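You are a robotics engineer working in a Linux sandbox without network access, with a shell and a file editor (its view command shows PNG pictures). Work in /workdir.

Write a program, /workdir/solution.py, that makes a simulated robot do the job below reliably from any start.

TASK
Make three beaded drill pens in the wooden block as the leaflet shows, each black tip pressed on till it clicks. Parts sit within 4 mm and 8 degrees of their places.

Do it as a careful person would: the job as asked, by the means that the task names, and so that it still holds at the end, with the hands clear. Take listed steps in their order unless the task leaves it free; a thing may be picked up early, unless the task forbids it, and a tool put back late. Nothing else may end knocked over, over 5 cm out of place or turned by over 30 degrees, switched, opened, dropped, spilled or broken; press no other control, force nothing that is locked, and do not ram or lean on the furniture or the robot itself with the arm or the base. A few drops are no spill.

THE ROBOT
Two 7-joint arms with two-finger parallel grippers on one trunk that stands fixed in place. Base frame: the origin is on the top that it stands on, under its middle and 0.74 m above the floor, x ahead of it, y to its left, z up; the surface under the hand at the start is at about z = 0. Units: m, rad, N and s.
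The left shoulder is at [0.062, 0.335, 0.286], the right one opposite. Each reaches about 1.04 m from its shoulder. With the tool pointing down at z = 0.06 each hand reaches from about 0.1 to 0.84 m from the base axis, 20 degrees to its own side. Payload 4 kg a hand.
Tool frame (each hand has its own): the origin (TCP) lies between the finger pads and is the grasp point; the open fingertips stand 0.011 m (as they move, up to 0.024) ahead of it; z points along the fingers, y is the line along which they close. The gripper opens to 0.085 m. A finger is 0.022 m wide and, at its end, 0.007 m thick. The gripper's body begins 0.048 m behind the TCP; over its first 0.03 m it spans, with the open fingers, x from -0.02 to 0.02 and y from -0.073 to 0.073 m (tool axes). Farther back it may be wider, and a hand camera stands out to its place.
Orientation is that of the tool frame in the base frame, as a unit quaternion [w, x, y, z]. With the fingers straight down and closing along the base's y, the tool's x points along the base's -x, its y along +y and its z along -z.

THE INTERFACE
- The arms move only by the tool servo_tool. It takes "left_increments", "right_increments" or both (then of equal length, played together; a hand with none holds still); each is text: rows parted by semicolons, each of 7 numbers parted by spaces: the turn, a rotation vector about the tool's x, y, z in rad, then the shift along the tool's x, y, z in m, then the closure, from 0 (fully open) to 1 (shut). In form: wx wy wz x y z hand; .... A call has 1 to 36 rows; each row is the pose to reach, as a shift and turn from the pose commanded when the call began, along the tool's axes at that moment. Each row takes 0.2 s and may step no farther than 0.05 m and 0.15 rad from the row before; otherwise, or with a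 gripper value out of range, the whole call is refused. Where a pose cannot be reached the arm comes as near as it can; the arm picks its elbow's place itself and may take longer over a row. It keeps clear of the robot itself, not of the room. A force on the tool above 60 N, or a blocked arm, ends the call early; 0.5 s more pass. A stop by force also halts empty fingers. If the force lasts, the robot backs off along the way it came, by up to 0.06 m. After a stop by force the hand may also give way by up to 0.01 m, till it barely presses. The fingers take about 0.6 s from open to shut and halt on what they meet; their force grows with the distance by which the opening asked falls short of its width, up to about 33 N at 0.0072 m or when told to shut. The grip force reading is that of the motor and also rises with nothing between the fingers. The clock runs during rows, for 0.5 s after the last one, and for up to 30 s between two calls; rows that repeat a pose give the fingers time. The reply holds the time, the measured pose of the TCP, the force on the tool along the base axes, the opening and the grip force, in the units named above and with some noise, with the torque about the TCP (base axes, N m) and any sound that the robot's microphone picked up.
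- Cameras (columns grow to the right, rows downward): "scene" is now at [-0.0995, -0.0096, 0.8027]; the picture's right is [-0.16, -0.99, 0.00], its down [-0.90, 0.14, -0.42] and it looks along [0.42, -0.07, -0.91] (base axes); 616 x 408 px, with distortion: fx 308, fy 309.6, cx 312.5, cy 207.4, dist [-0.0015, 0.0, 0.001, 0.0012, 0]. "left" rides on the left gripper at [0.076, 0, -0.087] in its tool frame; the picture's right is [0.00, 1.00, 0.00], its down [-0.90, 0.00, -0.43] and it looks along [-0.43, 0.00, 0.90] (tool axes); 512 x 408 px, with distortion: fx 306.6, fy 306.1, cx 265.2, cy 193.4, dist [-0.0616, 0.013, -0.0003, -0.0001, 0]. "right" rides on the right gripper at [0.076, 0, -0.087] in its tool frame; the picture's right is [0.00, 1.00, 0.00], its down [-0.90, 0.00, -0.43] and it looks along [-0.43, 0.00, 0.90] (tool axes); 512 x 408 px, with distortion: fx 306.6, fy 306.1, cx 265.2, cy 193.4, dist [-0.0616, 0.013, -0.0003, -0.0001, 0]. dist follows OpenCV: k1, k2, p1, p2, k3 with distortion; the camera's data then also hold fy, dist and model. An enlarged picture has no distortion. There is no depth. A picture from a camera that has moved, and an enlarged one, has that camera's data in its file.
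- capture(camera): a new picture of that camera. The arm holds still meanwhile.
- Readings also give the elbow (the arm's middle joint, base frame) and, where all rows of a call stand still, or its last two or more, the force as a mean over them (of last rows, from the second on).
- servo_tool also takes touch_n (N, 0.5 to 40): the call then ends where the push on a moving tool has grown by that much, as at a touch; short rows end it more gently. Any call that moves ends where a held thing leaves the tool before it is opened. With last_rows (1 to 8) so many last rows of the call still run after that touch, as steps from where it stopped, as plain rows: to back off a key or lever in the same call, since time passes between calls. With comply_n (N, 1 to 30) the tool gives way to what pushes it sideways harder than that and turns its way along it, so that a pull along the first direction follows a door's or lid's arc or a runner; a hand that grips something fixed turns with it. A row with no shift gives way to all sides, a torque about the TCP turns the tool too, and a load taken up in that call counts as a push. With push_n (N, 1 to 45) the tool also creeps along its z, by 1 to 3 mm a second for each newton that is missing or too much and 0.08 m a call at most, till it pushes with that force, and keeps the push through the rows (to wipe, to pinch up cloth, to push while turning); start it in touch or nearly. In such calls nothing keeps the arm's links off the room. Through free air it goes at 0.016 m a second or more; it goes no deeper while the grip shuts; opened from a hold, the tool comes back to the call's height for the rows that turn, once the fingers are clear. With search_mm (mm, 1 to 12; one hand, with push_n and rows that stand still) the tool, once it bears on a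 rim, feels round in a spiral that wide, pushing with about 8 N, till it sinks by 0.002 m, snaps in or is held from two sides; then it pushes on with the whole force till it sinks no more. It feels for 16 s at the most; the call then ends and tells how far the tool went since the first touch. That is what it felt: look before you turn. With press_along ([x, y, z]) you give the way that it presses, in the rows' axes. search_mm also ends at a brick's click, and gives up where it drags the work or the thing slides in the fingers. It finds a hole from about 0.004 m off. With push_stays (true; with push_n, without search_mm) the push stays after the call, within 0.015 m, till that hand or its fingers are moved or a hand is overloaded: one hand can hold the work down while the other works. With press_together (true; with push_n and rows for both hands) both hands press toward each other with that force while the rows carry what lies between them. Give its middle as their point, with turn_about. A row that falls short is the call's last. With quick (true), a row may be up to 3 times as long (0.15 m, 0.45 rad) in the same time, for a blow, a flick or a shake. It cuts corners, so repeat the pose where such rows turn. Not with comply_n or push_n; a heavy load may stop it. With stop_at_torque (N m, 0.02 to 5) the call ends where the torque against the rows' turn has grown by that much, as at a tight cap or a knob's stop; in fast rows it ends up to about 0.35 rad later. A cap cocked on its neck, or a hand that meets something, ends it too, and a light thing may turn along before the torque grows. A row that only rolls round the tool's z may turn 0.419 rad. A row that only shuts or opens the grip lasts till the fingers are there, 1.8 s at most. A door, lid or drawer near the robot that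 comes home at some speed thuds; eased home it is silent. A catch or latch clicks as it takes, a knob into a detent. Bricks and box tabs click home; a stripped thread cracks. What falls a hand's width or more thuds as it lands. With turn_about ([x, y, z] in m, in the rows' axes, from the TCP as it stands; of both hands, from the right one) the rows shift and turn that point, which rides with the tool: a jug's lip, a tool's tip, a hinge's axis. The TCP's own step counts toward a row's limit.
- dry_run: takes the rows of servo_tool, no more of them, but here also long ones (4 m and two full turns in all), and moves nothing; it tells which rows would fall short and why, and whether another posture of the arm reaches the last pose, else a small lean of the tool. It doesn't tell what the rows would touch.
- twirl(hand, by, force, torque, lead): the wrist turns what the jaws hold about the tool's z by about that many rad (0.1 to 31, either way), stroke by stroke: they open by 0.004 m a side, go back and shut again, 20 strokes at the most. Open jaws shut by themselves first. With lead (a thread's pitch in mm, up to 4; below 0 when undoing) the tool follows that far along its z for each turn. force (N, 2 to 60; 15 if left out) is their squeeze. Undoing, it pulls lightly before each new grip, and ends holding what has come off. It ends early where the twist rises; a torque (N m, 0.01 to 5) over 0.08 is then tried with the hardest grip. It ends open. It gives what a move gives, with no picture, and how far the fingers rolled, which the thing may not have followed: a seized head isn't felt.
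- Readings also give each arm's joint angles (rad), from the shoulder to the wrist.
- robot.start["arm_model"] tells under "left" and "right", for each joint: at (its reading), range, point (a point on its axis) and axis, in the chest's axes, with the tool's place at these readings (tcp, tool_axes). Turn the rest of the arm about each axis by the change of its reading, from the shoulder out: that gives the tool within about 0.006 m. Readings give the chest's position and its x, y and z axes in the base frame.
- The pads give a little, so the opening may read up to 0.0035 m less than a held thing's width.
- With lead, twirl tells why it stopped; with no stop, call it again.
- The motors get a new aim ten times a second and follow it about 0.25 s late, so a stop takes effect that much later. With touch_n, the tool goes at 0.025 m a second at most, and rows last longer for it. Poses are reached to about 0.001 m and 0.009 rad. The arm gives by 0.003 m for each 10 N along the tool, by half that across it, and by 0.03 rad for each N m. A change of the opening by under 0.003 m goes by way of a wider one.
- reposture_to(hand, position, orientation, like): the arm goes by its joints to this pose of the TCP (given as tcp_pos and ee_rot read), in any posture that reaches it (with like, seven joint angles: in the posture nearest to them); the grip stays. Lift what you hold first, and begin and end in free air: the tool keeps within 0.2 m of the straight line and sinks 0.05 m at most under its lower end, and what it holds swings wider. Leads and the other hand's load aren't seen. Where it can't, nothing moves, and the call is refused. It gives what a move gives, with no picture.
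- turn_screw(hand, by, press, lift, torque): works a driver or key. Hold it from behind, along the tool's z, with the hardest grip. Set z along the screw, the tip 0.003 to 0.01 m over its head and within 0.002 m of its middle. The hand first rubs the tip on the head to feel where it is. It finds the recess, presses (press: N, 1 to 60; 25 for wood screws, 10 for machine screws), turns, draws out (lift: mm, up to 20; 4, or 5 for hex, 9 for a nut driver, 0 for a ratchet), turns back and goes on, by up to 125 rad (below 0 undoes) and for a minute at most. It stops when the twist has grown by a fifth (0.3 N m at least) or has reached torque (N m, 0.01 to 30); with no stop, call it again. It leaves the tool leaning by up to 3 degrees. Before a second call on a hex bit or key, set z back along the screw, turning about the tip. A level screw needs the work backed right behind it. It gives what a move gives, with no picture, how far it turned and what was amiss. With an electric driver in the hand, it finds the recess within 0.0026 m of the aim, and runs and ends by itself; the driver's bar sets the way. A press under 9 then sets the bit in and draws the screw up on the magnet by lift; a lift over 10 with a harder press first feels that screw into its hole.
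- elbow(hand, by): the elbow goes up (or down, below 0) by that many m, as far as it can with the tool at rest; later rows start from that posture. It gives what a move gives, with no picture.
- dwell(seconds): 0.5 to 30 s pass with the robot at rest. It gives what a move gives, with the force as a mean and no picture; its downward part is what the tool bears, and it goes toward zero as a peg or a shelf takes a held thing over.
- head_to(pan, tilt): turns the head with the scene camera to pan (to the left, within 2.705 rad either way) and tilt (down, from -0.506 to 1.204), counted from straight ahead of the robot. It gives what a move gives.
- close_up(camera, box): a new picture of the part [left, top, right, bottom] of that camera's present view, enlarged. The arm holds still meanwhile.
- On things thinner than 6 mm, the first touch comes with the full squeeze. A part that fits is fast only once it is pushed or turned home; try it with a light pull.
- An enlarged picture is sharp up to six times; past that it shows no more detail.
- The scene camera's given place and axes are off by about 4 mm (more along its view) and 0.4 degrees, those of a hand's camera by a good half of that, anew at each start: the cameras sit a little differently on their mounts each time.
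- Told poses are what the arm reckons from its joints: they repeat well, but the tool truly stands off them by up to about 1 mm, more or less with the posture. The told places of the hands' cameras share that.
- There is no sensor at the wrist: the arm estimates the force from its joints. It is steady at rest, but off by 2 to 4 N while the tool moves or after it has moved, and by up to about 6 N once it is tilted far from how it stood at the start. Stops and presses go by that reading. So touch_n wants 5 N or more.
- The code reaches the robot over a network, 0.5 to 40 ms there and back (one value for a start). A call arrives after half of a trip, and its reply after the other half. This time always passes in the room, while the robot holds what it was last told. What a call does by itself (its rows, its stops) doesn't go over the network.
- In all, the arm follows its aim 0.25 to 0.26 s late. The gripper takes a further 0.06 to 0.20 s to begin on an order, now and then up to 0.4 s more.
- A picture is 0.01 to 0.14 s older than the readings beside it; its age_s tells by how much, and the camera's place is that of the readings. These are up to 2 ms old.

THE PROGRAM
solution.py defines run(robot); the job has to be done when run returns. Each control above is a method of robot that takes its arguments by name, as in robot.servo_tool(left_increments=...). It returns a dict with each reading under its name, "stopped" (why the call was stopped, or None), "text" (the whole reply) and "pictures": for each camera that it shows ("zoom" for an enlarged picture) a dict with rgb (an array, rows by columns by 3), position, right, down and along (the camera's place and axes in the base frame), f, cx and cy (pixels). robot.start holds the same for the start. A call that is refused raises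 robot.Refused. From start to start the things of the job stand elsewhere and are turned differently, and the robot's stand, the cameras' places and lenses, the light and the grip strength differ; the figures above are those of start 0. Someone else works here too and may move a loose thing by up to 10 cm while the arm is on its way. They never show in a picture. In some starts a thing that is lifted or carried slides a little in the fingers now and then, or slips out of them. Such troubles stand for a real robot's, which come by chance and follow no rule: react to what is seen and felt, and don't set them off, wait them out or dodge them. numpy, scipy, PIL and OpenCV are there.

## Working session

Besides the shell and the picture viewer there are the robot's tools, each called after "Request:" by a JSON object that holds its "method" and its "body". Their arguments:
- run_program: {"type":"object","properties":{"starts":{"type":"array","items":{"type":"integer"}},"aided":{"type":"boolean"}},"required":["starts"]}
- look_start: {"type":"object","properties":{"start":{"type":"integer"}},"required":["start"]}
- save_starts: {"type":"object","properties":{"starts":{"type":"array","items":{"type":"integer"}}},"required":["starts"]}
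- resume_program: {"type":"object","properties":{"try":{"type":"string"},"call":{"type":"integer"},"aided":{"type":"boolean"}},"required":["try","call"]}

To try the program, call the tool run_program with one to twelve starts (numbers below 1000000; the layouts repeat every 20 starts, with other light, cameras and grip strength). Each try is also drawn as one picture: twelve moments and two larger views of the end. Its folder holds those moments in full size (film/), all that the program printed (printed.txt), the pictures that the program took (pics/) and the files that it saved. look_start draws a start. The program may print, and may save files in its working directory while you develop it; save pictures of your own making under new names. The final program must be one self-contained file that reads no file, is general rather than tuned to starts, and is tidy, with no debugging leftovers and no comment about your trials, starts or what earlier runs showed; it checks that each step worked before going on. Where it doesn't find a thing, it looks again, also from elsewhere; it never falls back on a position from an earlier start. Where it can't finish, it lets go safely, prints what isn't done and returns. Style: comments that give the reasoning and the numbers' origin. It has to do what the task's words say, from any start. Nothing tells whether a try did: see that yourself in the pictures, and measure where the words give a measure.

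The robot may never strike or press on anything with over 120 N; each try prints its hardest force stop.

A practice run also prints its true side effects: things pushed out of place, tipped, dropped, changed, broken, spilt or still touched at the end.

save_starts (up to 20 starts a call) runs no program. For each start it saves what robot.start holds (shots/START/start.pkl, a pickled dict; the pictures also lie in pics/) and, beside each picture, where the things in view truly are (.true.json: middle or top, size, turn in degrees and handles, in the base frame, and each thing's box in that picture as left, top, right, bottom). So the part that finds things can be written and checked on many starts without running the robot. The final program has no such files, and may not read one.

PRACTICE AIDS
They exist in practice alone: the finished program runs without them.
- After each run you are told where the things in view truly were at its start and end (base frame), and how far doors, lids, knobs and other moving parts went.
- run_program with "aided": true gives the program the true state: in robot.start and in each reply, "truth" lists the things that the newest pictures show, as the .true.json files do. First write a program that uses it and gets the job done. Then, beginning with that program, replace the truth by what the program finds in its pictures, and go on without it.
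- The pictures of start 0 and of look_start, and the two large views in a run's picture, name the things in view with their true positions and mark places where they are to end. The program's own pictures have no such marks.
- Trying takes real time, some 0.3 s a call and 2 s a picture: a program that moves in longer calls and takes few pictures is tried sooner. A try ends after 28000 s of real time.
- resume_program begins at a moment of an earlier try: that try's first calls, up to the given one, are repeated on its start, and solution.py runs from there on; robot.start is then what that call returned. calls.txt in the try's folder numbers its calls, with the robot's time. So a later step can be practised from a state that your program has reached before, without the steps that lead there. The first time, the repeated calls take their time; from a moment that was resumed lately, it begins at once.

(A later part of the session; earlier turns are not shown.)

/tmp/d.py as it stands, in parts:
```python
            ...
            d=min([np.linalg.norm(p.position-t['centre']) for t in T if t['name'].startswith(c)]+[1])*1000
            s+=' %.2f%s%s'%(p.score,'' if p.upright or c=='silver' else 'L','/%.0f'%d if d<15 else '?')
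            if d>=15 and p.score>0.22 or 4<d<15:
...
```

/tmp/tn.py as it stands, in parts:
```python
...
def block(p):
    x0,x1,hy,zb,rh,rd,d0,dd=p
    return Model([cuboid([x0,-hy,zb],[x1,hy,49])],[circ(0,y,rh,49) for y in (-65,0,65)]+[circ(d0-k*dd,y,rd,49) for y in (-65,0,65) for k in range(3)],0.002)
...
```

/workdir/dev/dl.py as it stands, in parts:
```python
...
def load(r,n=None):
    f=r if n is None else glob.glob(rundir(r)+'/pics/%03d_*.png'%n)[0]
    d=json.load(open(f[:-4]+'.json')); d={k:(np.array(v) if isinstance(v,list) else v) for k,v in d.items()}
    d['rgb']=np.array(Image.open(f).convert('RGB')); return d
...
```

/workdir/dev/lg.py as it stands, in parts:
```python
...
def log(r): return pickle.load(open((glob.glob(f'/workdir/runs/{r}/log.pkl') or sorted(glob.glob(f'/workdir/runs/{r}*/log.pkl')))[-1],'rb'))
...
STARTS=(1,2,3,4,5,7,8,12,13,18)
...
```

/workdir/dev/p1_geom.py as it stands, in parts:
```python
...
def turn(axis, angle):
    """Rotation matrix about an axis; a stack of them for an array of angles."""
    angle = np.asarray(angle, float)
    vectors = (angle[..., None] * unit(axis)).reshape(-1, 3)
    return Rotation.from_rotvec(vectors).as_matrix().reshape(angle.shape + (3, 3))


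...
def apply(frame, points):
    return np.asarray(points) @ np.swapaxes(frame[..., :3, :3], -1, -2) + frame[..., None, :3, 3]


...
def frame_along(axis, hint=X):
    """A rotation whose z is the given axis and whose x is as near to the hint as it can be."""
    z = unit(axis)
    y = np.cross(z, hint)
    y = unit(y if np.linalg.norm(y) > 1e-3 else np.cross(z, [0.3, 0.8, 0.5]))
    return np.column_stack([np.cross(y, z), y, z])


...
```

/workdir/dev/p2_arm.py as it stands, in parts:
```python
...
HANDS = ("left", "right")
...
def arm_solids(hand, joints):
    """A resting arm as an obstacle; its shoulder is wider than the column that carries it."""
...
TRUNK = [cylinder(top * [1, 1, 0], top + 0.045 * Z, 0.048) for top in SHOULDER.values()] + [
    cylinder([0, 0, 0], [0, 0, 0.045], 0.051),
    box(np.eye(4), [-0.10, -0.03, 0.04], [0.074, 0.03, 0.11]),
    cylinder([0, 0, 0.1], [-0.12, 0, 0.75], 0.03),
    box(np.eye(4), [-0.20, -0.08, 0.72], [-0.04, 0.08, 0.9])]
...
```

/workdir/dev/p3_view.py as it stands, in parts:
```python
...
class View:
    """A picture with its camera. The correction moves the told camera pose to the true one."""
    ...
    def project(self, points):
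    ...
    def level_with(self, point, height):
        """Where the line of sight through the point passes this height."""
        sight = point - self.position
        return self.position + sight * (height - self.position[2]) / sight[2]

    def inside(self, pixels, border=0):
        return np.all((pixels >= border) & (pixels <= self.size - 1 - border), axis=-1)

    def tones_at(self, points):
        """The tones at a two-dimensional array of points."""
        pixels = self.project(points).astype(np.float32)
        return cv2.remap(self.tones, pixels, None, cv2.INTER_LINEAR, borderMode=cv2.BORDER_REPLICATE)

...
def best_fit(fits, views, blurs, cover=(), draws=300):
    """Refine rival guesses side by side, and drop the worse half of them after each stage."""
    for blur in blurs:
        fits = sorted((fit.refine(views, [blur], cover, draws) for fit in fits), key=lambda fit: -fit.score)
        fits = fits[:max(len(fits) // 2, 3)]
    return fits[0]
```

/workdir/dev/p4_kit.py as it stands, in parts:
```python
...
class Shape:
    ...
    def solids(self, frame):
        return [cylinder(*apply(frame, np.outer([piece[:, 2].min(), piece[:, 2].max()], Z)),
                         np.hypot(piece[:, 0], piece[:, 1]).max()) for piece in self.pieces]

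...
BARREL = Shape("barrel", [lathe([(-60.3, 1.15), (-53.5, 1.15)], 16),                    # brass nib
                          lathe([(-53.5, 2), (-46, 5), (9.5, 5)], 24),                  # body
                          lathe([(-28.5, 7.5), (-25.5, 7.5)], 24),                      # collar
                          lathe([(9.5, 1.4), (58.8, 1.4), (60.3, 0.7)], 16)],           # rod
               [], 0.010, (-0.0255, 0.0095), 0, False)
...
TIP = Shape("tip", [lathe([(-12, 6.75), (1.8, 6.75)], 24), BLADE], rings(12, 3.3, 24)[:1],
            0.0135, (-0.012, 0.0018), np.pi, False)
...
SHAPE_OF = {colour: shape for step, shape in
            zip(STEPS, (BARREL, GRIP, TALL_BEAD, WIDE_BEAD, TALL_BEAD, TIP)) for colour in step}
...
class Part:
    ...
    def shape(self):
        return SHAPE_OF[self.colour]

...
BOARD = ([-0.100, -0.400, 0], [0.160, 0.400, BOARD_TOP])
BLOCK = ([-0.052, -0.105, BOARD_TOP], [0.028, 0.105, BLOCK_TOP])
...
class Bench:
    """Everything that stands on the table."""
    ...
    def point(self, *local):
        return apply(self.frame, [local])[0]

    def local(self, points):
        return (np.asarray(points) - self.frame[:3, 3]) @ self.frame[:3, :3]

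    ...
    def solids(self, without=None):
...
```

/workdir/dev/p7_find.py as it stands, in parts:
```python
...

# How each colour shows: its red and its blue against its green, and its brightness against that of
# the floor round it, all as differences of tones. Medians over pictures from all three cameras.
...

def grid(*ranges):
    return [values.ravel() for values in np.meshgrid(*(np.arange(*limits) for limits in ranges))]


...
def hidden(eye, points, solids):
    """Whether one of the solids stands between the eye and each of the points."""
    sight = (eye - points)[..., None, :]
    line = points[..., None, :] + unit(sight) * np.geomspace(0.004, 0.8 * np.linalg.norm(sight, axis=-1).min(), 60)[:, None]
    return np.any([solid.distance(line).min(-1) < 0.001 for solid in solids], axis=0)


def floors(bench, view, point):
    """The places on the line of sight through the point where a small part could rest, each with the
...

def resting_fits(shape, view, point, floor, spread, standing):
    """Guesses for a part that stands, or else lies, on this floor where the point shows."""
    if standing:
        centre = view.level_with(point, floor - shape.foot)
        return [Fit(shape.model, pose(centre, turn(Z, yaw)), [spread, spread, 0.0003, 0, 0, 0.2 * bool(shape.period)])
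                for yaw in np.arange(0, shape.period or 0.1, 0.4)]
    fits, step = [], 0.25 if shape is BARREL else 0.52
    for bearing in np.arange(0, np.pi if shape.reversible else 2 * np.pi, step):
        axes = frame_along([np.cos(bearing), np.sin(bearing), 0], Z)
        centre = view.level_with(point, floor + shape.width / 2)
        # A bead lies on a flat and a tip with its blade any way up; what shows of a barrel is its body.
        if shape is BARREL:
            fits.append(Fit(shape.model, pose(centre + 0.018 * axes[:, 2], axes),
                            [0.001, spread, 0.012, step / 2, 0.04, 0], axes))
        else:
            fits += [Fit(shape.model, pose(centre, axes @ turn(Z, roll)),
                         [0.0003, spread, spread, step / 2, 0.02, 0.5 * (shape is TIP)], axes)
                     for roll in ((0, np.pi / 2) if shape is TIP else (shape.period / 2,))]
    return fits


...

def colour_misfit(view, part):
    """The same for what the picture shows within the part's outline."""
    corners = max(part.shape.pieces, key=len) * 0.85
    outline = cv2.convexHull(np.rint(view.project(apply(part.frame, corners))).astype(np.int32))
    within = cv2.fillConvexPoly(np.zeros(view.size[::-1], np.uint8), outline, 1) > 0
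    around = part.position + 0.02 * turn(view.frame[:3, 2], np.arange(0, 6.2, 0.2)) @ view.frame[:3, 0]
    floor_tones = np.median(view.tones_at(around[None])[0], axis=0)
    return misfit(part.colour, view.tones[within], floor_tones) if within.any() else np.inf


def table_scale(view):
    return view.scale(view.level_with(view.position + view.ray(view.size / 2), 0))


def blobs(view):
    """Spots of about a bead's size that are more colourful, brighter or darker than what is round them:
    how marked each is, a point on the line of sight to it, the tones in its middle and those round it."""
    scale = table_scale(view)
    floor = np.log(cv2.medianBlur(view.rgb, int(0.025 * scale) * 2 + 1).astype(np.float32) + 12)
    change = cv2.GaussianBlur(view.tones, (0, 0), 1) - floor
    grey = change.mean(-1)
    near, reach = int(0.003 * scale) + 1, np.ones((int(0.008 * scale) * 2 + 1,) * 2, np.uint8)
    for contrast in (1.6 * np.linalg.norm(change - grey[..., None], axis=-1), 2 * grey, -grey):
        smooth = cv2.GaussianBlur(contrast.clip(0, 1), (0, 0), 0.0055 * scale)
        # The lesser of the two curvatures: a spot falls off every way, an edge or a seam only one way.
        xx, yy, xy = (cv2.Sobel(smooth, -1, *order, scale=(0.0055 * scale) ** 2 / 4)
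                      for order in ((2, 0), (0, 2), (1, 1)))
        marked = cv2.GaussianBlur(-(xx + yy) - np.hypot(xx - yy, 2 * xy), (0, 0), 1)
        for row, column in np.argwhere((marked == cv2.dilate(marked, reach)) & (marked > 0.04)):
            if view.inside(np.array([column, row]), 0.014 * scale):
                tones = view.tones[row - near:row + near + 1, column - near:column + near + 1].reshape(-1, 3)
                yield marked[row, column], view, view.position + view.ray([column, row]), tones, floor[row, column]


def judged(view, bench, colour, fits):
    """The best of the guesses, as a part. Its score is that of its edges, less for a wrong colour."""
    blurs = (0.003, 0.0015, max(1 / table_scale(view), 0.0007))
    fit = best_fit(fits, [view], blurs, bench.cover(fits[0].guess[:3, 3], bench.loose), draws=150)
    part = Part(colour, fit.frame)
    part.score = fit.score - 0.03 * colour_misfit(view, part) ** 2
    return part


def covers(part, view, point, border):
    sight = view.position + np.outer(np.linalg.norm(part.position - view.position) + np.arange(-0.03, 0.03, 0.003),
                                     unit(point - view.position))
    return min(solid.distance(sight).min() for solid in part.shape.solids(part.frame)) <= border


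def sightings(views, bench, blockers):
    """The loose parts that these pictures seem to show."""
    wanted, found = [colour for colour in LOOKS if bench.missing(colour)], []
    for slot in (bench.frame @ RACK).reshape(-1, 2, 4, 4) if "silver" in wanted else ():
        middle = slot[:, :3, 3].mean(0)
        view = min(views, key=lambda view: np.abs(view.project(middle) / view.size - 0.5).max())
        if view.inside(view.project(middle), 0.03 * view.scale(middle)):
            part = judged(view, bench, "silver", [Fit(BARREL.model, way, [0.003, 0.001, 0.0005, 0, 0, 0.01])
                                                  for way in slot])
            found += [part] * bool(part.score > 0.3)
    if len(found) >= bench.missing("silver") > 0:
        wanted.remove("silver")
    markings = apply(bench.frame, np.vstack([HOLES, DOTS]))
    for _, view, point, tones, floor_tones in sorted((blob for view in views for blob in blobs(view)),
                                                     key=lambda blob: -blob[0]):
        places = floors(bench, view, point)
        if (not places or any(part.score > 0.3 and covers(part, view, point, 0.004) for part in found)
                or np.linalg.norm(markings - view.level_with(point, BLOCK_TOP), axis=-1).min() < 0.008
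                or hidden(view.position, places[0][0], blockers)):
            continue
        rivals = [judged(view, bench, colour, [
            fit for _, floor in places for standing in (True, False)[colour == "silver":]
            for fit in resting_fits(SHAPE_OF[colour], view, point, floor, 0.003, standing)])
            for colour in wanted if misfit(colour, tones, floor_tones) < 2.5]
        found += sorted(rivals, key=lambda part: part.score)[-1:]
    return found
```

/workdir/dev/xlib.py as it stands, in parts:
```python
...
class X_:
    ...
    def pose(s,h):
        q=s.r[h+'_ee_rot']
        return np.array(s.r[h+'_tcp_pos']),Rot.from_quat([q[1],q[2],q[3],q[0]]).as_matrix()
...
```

View /tmp/a.png

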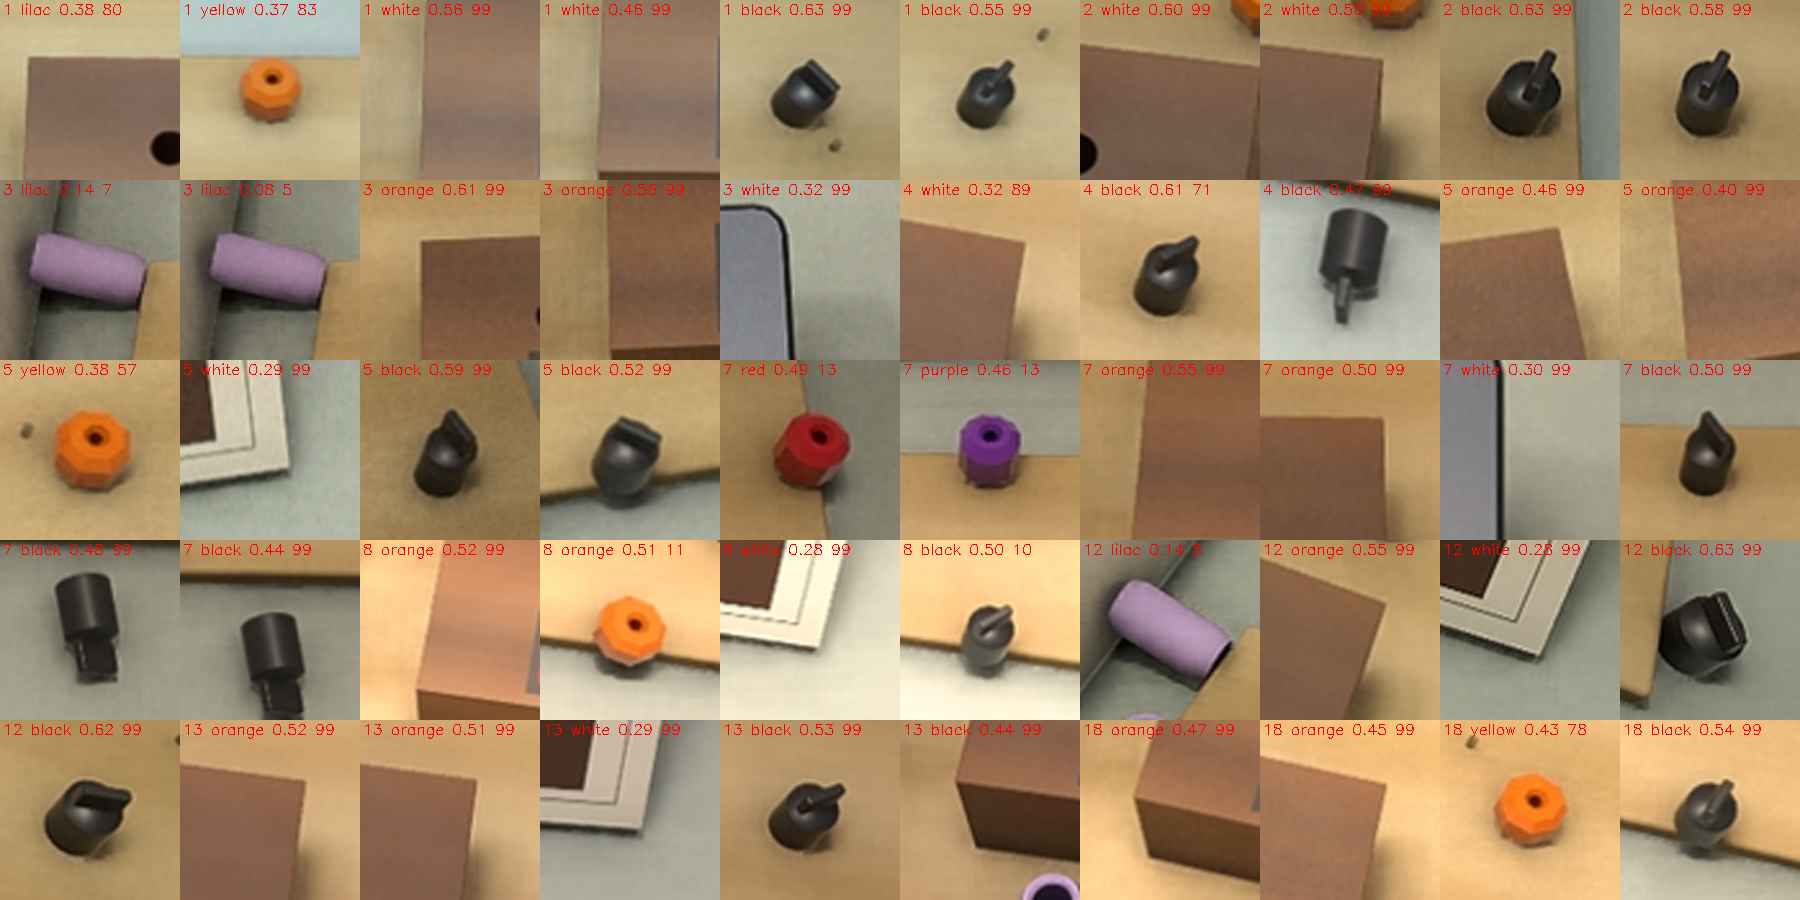

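```bash
cd /workdir && python3 - <<'E'
import pickle,numpy as np
np.set_printoptions(precision=2,suppress=True,linewidth=150)
R=pickle.load(open('/tmp/col.pkl','rb'))
for c,r in R.items():
    r=np.array(r); f=np.exp(r[:,:3]-r[:,:3].max(1,keepdims=True)); b=r[:,:3].max(1)-r[:,3:6].max(1)
    print('%-7s'%c,np.median(f,0),f.std(0),'%.2f %.2f'%(np.median(b),b.std()),'scene',np.median(f[r[:,6]==1],0) if (r[:,6]==1).any() else '', 'hand',np.median(f[r[:,6]==0],0))
E
```

```text
lilac   [1.   0.78 0.88] [0.02 0.02 0.06] -0.48 0.19 scene [1.   0.78 0.9 ] hand [1.   0.78 0.86]
green   [0.49 1.   0.47] [0.08 0.   0.04] -0.32 0.12 scene [0.47 1.   0.46] hand [0.57 1.   0.49]
white   [1.   0.96 0.88] [0.01 0.03 0.06] 0.15 0.08 scene [1.   0.98 0.9 ] hand [1.   0.93 0.85]
black   [1.   0.87 0.7 ] [0.   0.05 0.11] -1.12 0.12 scene [1.   0.88 0.73] hand [1.   0.87 0.7 ]
red     [1.   0.33 0.31] [0.   0.05 0.04] -0.11 0.08 scene [1.   0.3  0.28] hand [1.   0.34 0.31]
pink    [1.   0.54 0.66] [0.   0.02 0.05] 0.08 0.06 scene [1.   0.55 0.66] hand [1.   0.53 0.64]
yellow  [1.   0.81 0.18] [0.   0.02 0.07] 0.06 0.09 scene [1.   0.82 0.15] hand [1.   0.81 0.21]
silver  [1.   0.9  0.78] [0.   0.02 0.04] -0.21 0.12 scene [1.   0.89 0.77] hand [1.   0.91 0.79]
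blue    [0.4  0.57 1.  ] [0.06 0.03 0.  ] -0.26 0.09 scene [0.39 0.55 1.  ] hand [0.43 0.59 1.  ]
purple  [0.86 0.47 1.  ] [0.05 0.03 0.  ] -0.40 0.05 scene [0.85 0.47 1.  ] hand [0.92 0.56 1.  ]
orange  [1.   0.52 0.22] [0.   0.02 0.05] 0.04 0.07 scene [1.   0.51 0.18] hand [1.   0.55 0.28]
teal    [0.41 1.   0.93] [0.07 0.   0.03] -0.24 0.02 scene [0.37 1.   0.95] hand [0.47 1.   0.89]
```

```bash
cd /workdir && python3 - <<'E'
s=open('dev/p7_find.py').read()
a=s.index('# How each colour shows'); b=s.index('def grid(')
s=s[:a]+'''# How each colour shows: its red, green and blue as shares of the strongest of the three, and the tone
# of that one against the floor's. These are medians over pictures from all three cameras.
LOOKS = {"silver": (1, 0.90, 0.78, -0.21), "lilac": (1, 0.78, 0.89, -0.40), "red": (1, 0.32, 0.30, -0.11),
         "green": (0.50, 1, 0.47, -0.32), "purple": (0.87, 0.50, 1, -0.40), "orange": (1, 0.53, 0.21, 0.04),
         "teal": (0.41, 1, 0.93, -0.24), "pink": (1, 0.54, 0.66, 0.06), "yellow": (1, 0.81, 0.19, 0.06),
         "blue": (0.40, 0.57, 1, -0.26), "white": (1, 0.96, 0.88, 0.12), "black": (1, 0.90, 0.80, -1.10)}


'''+s[b:]
a=s.index('def resting_fits('); b=s.index('def colour_misfit(')
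s=s[:a]+'''def resting_fits(shape, view, point, floor, slope):
    """Guesses for a part that rests on this floor where the point shows, its axis at about this slope."""
    if slope == STANDING:
        centre = view.level_with(point, floor - shape.foot)
        return [Fit(shape.model, pose(centre, turn(Z, yaw)), [0.003, 0.003, 0.0003, 0, 0, 0.2 * bool(shape.period)])
                for yaw in np.arange(0, shape.period or 0.1, 0.4)]
    centre = view.level_with(point, floor + (shape.width * np.cos(slope) + min(shape.length, 0.04) * np.sin(slope)) / 2)
    # A bead lies on a flat, and a tip with its blade any way up. What shows of a barrel is its body.
    rolls, rolling = ((0, np.pi / 2), 0.5) if shape is TIP else ((shape.period / 2,), 0.1 * (slope > 0))
    step, ahead, lengthwise = (0.26, 0.018, 0.012) if shape is BARREL else (0.52, 0, 0.003)
    spread = [0.002 if slope else 0.0003, 0.003, lengthwise, step / 2, 0.25 if slope else 0.03, rolling]
    fits = []
    for bearing in np.arange(0, np.pi if shape.reversible and not slope else 6.2, step):
        axes = turn(Z, bearing) @ turn(Y, -slope) @ frame_along(X, Z)
        fits += [Fit(shape.model, pose(centre + ahead * axes[:, 2], axes @ turn(Z, roll)), spread, axes)
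                 for roll in rolls]
    return fits


def misfit(colour, tones, floor_tones):
    """How far these tones are from the colour's, in units of their usual scatter. Black is glossy and
    takes on the hue of what is round it."""
    middle = np.median(tones, axis=0)
    seen = np.append(np.exp(middle - middle.max()), middle.max() - floor_tones.max())
    return np.linalg.norm((seen - LOOKS[colour]) / [0.075, 0.06, 0.085, 0.2]) / (1.6 if colour == "black" else 1)


'''+s[b:]
s=s.replace('''def grid(''','''STANDING, LYING, LEANING = np.pi / 2, 0, 0.6     # slopes of a part's axis


def grid(''')
s=s.replace('''-1.10)}


STANDING''','''-1.10)}
STANDING''')
a=s.index('def judged('); b=s.index('def covers(')
s=s[:a]+'''def judged(views, bench, colour, fits, blurs, cover=(), draws=150):
    """The best of the guesses, as a part. Its score is that of its edges, less for a wrong colour and
    for being sunk in the board or the block."""
    fit = best_fit(fits, views, blurs, cover, draws)
    part = Part(colour, fit.frame)
    corners = bench.local(apply(part.frame, part.shape.corners))
    sunk = max(np.minimum(corners - low, high - corners).min(-1).max() for low, high in np.array([BOARD, BLOCK]))
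    part.score = fit.score - 0.02 * colour_misfit(views[-1], part) ** 2 - 0.15 * (sunk > 0.003)
    return part


def identify(view, bench, colour, point, blurs, enough, cover=(), draws=150):
    """How a part of this colour would best explain what shows at the point. Rarer ways to rest are
    tried only while the commoner ones score less than enough."""
    best = Part(colour, pose(point), -np.inf)
    for slope in (STANDING, LYING, LEANING)[colour == "silver":]:
        for _, floor in floors(bench, view, point) if best.score < enough else ():
            fits = resting_fits(SHAPE_OF[colour], view, point, floor, slope)
            part = judged([view], bench, colour, fits, blurs, cover, draws)
            part.score -= 0.03 * (slope == LEANING)
            best = max(best, part, key=lambda part: part.score)
        if best.score < 0.05 and slope == LYING:
            break
    return best


'''+s[b:]
s=s.replace('''            part = judged(view, bench, "silver", [Fit(BARREL.model, way, [0.003, 0.001, 0.0005, 0, 0, 0.01])
                                                  for way in slot])
''','''            fits = [Fit(BARREL.model, way, [0.003, 0.001, 0.0005, 0, 0, 0.01]) for way in slot]
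            part = judged([view], bench, "silver", fits, COARSE)
''')
s=s.replace('''        rivals = [judged(view, bench, colour, [
            fit for _, floor in places for standing in (True, False)[colour == "silver":]
            for fit in resting_fits(SHAPE_OF[colour], view, point, floor, 0.003, standing)])
            for colour in wanted if misfit(colour, tones, floor_tones) < 2.5]
''','''        rivals = [identify(view, bench, colour, point, COARSE, 0.38) for colour in wanted
                  if misfit(colour, tones, floor_tones) < 2.8]
''')
s=s.replace("STANDING, LYING, LEANING =","COARSE = (0.003, 0.0015, 0.0007)                 # blurs for pictures with a pixel or two to the mm\nSTANDING, LYING, LEANING =")
s=s.replace("        found += sorted(rivals, key=lambda part: part.score)[-1:]\n","        found += sorted(rivals, key=lambda part: part.score)[-1:]\n        if rivals: found[-1].marked=_\n")
open('dev/p7_find.py','w').write(s)
s=open('/tmp/d.py').read()
s=s.replace("'/%.0f'%d if d<15 else '?')","('/%.0f'%d if d<15 else '?')+('m%.2f'%p.marked if c=='white' else ''))")
open('/tmp/d.py','w').write(s)
E
time timeout 500 python3 /tmp/d.py
```

```text
1 106 13.1s sil 0.43/1 0.40/1 0.37/0 | lil 0.68/0 0.60/1 0.39L? 0.21L? | red 0.41/1 | gre 0.35/1 | pur | ora 0.43/1 | tea 0.38/1 | pin 0.39/1 | yel 0.40/1 | blu 0.41/1 | whi 0.41/1m0.36 0.28L?m0.05 | bla 0.63? 0.57/1 0.55? 0.15L?
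2 43 9.1s sil 0.51/1 0.47/1 0.42/0 | lil 0.77/0 0.77/1 0.75/1 | red 0.51/0 | gre 0.41/1 | pur 0.40/1 | ora 0.47/0 | tea 0.41/1 | pin 0.38/1 | yel 0.42/1 | blu 0.45/1 | whi 0.47/1m0.25 0.30L?m0.08 | bla 0.63? 0.58? 0.56/1 0.29L?
3 42 8.3s sil 0.50/0 0.48/0 0.46/1 | lil 0.58/1 0.27L/13 0.21L/7 | red 0.51/1 | gre 0.46/1 | pur 0.41L/1 | ora 0.47/1 | tea 0.35/2 | pin 0.40/1 | yel 0.42/1 | blu 0.44/11 | whi 0.39L/2m0.26 0.37/1m0.13 | bla 0.57/1 0.54/1 0.53L/1 0.25L?
4 46 8.0s sil 0.47/0 0.45/0 0.41/0 | lil 0.73/1 0.58/1 0.54/1 | red 0.46/1 | gre 0.41/1 | pur 0.35L/4 | ora 0.38L/3 | tea 0.39/2 | pin 0.46/1 | yel 0.39/1 | blu 0.40/1 | whi 0.42/1m0.27 0.26L?m0.11 | bla 0.61? 0.61/1 0.47L? 0.22L?
5 45 9.4s sil 0.44/1 0.43/1 0.41/1 | lil 0.73/1 0.67/0 0.64/0 | red 0.49/1 | gre 0.39/1 | pur 0.42/1 | ora 0.39/1 | tea 0.37L/3 | pin 0.47/1 | yel 0.42L/2 | blu 0.43L/1 | whi 0.42/1m0.22 0.29L?m0.07 | bla 0.59? 0.56/0 0.53? 0.33L?
7 38 6.8s sil 0.47/1 0.41/1 0.39/1 | lil 0.77/1 0.66/2 0.65/1 | red 0.46/13 | gre 0.39/1 | pur 0.39/12 | ora 0.41/1 | tea 0.39/1 | pin 0.43/1 | yel 0.39/1 | blu 0.40/1 | whi 0.40/1m0.20 0.31L?m0.10 | bla 0.56/9 0.55/1 0.51? 0.49L?
8 47 10.5s sil 0.43/1 0.41/0 0.41/0 | lil 0.74/1 0.66/1 | red 0.52/1 | gre 0.48/1 | pur 0.40/1 | ora 0.49/11 | tea 0.40L/3 | pin 0.43/1 | yel 0.31/1 | blu 0.43/1 | whi 0.35/1m0.28 0.29L?m0.05 | bla 0.59/1 0.56/1 0.49/9 0.28L?
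12 42 8.2s sil 0.49/0 0.48/0 0.38/0 | lil 0.66/0 0.65/2 0.28L/12 0.01L/12 | red 0.53/1 | gre 0.43/0 | pur 0.49/1 | ora 0.42/1 | tea 0.41L/1 | pin 0.43/1 | yel 0.37/1 | blu 0.44/1 | whi 0.40/1m0.16 0.28L?m0.07 | bla 0.61? 0.61? 0.59/0 0.33L?
13 34 6.0s sil 0.51/1 0.45/1 0.43/0 | lil 0.75/0 0.27L/7 | red 0.40/1 | gre 0.44/1 | pur 0.47/1 | ora 0.38/1 | tea 0.39/1 | pin 0.42/1 | yel 0.52/1 | blu 0.46L/1 | whi 0.39/1m0.15 0.29L?m0.07 | bla 0.58/1 0.56/1 0.52? 0.24L?
18 41 6.2s sil 0.47/0 0.44/1 0.41/1 | lil 0.63/1 | red 0.44/2 | gre 0.46/2 | pur 0.39/2 | ora 0.44/2 | tea 0.34L/2 | pin 0.42/2 | yel 0.38/2 | blu 0.44/2 | whi 0.39/2m0.22 0.23L?m0.06 | bla 0.56/3 0.54? 0.52L? 0.27L?
real	1m27.023s
user	1m26.704s
sys	0m0.592s
```

View /tmp/a.png

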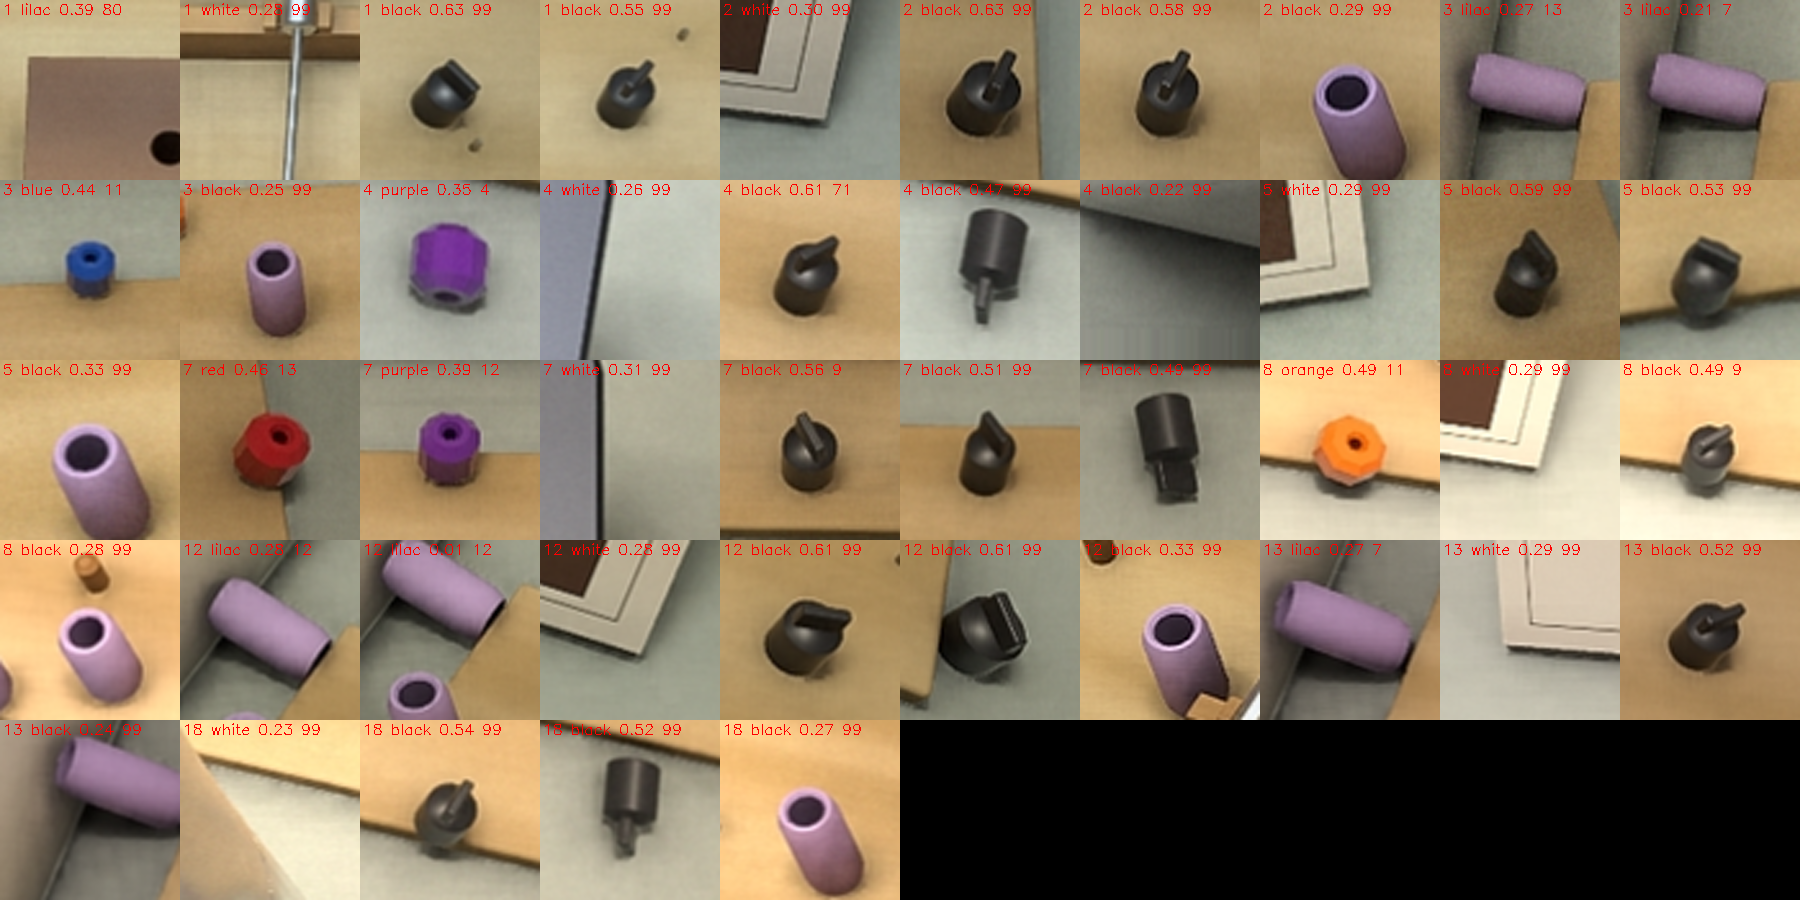

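```bash
cd /workdir && python3 - <<'E'
s=open('dev/p7_find.py').read()
s=s.replace('''Black is glossy and
    takes on the hue of what is round it."""''','''Only greys are told
    apart by their brightness, and black is so glossy that it takes on the hue of what is round it."""''')
s=s.replace('''    return np.linalg.norm((seen - LOOKS[colour]) / [0.075, 0.06, 0.085, 0.2]) / (1.6 if colour == "black" else 1)
''','''    scatter = np.array([0.075, 0.06, 0.085, 0.2 if colour in ("silver", "white", "black") else 0.5])
    return np.linalg.norm((seen - LOOKS[colour]) / scatter) / (1.6 if colour == "black" else 1)
''')
s=s.replace('''    sunk = max(np.minimum(corners - low, high - corners).min(-1).max() for low, high in np.array([BOARD, BLOCK]))
''','''    sunk = max(np.minimum(corners - low + Z, high - corners).min(-1).max() for low, high in np.array([BOARD, BLOCK]))
''')
s=s.replace("(0.52, 0, 0.003)","(0.52, 0, 0.16 * shape.length)")
s=s.replace('''    for contrast in (1.6 * np.linalg.norm(change - grey[..., None], axis=-1), 2 * grey, -grey):
''','''    for contrast in (3 * np.linalg.norm(change - grey[..., None], axis=-1), 2 * grey, -0.7 * grey):
''')
s=s.replace("contrast.clip(0, 1), (0, 0)","contrast.clip(0, 2), (0, 0)")
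s=s.replace("min(-1) < 0.001 for solid","min(-1) < 0.002 for solid")
s=s.replace('''    for _, view, point, tones, floor_tones in sorted((blob for view in views for blob in blobs(view)),
                                                     key=lambda blob: -blob[0]):
        places = floors(bench, view, point)
        if (not places or any(part.score > 0.3 and covers(part, view, point, 0.004) for part in found)
''','''    for marked, view, point, tones, floor_tones in sorted((blob for view in views for blob in blobs(view)),
                                                          key=lambda blob: -blob[0]):
        places = floors(bench, view, point)
        if (not places or any(part.score > 0.33 and covers(part, view, point, 0.004) for part in found)
''')
s=s.replace('''        found += sorted(rivals, key=lambda part: part.score)[-1:]
        if rivals: found[-1].marked=_
''','''        if rivals:
            found.append(max(rivals, key=lambda part: part.score))
            found[-1].score -= max(0.15 - marked, 0)
''')
open('dev/p7_find.py','w').write(s)
s=open('/tmp/d.py').read()
s=s.replace("+('m%.2f'%p.marked if c=='white' else '')","")
open('/tmp/d.py','w').write(s)
E
time timeout 500 python3 /tmp/d.py
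```

```text
1 98 12.2s sil 0.43/1 0.40/1 0.37/0 | lil 0.70/0 0.60/1 0.38L/8 0.37L? | red 0.41/1 | gre 0.36/1 | pur | ora 0.43/1 | tea 0.38/1 | pin 0.39/1 | yel 0.40/1 | blu 0.42/1 | whi 0.39/1 0.22L? | bla 0.60? 0.57? 0.55/1 0.01L?
2 36 7.7s sil 0.51/1 0.47/1 0.42/0 | lil 0.77/0 0.77/1 0.76/1 | red 0.51/0 | gre 0.42/1 | pur 0.40/1 | ora 0.47/0 | tea 0.41/1 | pin 0.38/1 | yel 0.42/1 | blu 0.46/1 | whi 0.47/1 0.40/1 | bla 0.63? 0.58? 0.55/1 0.28L?
3 39 7.0s sil 0.50/0 0.48/0 0.46/1 | lil 0.65/1 0.58/1 0.39L/7 | red 0.51/1 | gre 0.46/1 | pur 0.39L/1 | ora 0.47/1 | tea 0.35/2 | pin 0.41/1 | yel 0.42/1 | blu 0.44/11 | whi 0.39L/3 0.28/1 | bla 0.57/1 0.53/1 0.52L/1 0.22L?
4 40 9.2s sil 0.47/0 0.45/0 0.41/0 | lil 0.73/1 0.58/12 0.55/1 | red 0.46/1 | gre 0.41/1 | pur 0.33L/1 | ora 0.37/1 | tea 0.39/2 | pin 0.46/1 | yel 0.39/1 | blu 0.40/1 | whi 0.42/1 0.21L? | bla 0.63/1 0.57? 0.47L? 0.41L?
5 33 7.4s sil 0.44/1 0.43/1 0.41/1 | lil 0.74/1 0.71/0 0.64/1 | red 0.49/1 | gre 0.40/1 | pur 0.42/1 | ora 0.39/1 | tea 0.38L/2 | pin 0.47/1 | yel 0.41L/1 | blu 0.44L/1 | whi 0.42/1 0.22L? | bla 0.60? 0.56/0 0.53? 0.11?
7 37 5.8s sil 0.47/1 0.41/1 0.39/1 | lil 0.74/1 0.65/11 0.49/13 -0.25L? | red 0.46/2 | gre 0.39/1 | pur 0.37/2 | ora 0.41/1 | tea 0.39/1 | pin 0.43/1 | yel 0.39/1 | blu 0.40/1 | whi 0.40/1 0.25L? | bla 0.57? 0.55/1 0.49L? 0.39L?
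8 43 7.4s sil 0.43/1 0.41/0 0.41/0 | lil 0.74/1 0.67/1 0.50L/1 -0.24L? | red 0.52/1 | gre 0.48/1 | pur 0.41/1 | ora 0.49/1 -0.81L? | tea 0.39/1 | pin 0.43/1 | yel 0.31L/2 0.31/1 | blu 0.43/1 | whi 0.35/1 0.18L/1 | bla 0.59/1 0.58/0 0.34L/11 0.09L?
12 37 7.7s sil 0.49/0 0.48/0 0.38/0 | lil 0.69/1 0.67/2 0.46L/8 | red 0.53/1 | gre 0.44/0 | pur 0.50/1 | ora 0.42/1 | tea 0.40L/1 | pin 0.43/1 | yel 0.37/1 | blu 0.44/1 | whi 0.39/1 0.23L? | bla 0.62? 0.60? 0.59/0 0.12L?
13 35 6.9s sil 0.51/1 0.45/1 0.43/0 | lil 0.75/0 0.44L/1 0.08L? | red 0.40/1 | gre 0.44/1 | pur 0.47/1 | ora 0.38/1 | tea 0.40/1 | pin 0.42/1 | yel 0.52/1 | blu 0.46L/1 | whi 0.39/1 0.26L? | bla 0.59/1 0.58/1 0.51? 0.20L?
18 37 6.7s sil 0.47/0 0.44/1 0.41/1 | lil 0.73/1 0.70/1 0.64/1 -0.13L? | red 0.44/2 | gre 0.46/2 | pur 0.40/2 | ora 0.44/2 | tea 0.34L/4 | pin 0.42/2 | yel 0.38/2 | blu 0.44/2 | whi 0.39/2 0.19L? | bla 0.54? 0.53/3 0.53L? 0.04L?
real	1m19.169s
user	1m17.597s
sys	0m0.666s
```

```bash
cd /workdir && cat > /tmp/s.py <<'E'
exec(open('/workdir/dev/lg.py').read())
SV=pickle.load(open('/tmp/sv.pkl','rb'))
n=1;L=log('011_start%d'%n); e0=[e for e in L if e['tag']=='scene wide'][0]
Fb,Fl,C,_=SV[n]; B=Bench(Fb,Fl); P=np.array([0.414,-0.216,0.017])
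block=B.solids()+TRUNK+sum([arm_solids(h,e0['joints'][h]) for h in HANDS],[])
for e in L:
    if e['tag']=='scene':
        v=View(e['pic'],C)
        if v.inside(v.project(P)): print('in view',v.project(P),table_scale(v))
        for m,_,pt,t,f in blobs(v):
            if np.linalg.norm(v.level_with(pt,0.017)-P)<0.012: print(m,floors(B,v,pt),hidden(v.position,floors(B,v,pt)[0][0],block),np.exp(np.median(t,0))-12,misfit('purple',t,f),misfit('blue',t,f))
x,y=grid((-0.09,0.155,0.02),(-0.39,0.39,0.02))
for n in STARTS:
    L=log('011_start%d'%n); Fb=L[-1]['bench']; s=''
    for tag in ('scene wide','rest wide','block wide'):
      for e in [e for e in L if e['tag']==tag]:
        v=View(e['pic']); p=apply(Fb,np.column_stack([x,y,0*x+0.009])); p=p[v.inside(v.project(p))]
        if len(p)>10: t=np.median(v.tones_at(p[None])[0],0); s+=' %s %d [%.2f %.2f] %.1f|'%(e['hand'],len(p),t[0]-t[1],t[2]-t[1],t[0])
    print(n,s)
E
python3 /tmp/s.py
```

```text
in view [447.219  89.497] 1304.689409370938
1.106449 [(array([ 0.416, -0.217,  0.017]), 0.009)] False [109.  50. 159.] 3.1991507618540744 5.37070389235505
0.23100309 [(array([ 0.408, -0.215,  0.017]), 0.009)] False [84. 54. 81.] 3.639915126303925 8.2897952117708
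1  scene 507 [0.09 -0.27] 5.3| left 95 [0.19 -0.33] 5.5| right 399 [0.18 -0.32] 5.5| right 199 [0.18 -0.39] 5.3|
2  scene 507 [0.14 -0.31] 5.2| left 225 [0.18 -0.34] 5.2| right 268 [0.11 -0.33] 5.3| right 210 [0.17 -0.30] 5.0|
3  scene 507 [0.18 -0.37] 5.2| left 86 [0.20 -0.39] 5.4| right 387 [0.15 -0.34] 5.4| left 286 [0.25 -0.26] 4.8|
4  scene 507 [0.17 -0.32] 5.4| left 174 [0.16 -0.27] 5.3| right 290 [0.16 -0.31] 5.3| left 279 [0.24 -0.18] 4.7|
5  scene 507 [0.16 -0.35] 5.4| left 117 [0.20 -0.41] 5.3| right 352 [0.18 -0.36] 5.4| left 322 [0.28 -0.28] 4.7|
7  scene 507 [0.21 -0.38] 5.2| left 145 [0.18 -0.37] 5.4| right 323 [0.18 -0.34] 5.4| right 265 [0.17 -0.30] 5.0|
8  scene 507 [0.18 -0.35] 5.6| left 117 [0.16 -0.34] 5.5| right 355 [0.15 -0.32] 5.5| left 321 [0.22 -0.21] 4.8|
12  scene 507 [0.18 -0.37] 5.3| left 202 [0.19 -0.39] 5.3| right 258 [0.15 -0.35] 5.4| left 288 [0.27 -0.25] 4.6|
13  scene 507 [0.20 -0.34] 5.3| left 181 [0.18 -0.32] 5.4| right 291 [0.19 -0.33] 5.3| left 326 [0.28 -0.22] 4.8|
18  scene 507 [0.21 -0.37] 5.5| left 191 [0.22 -0.38] 5.5| right 301 [0.21 -0.39] 5.5| left 242 [0.25 -0.38] 5.2|
```

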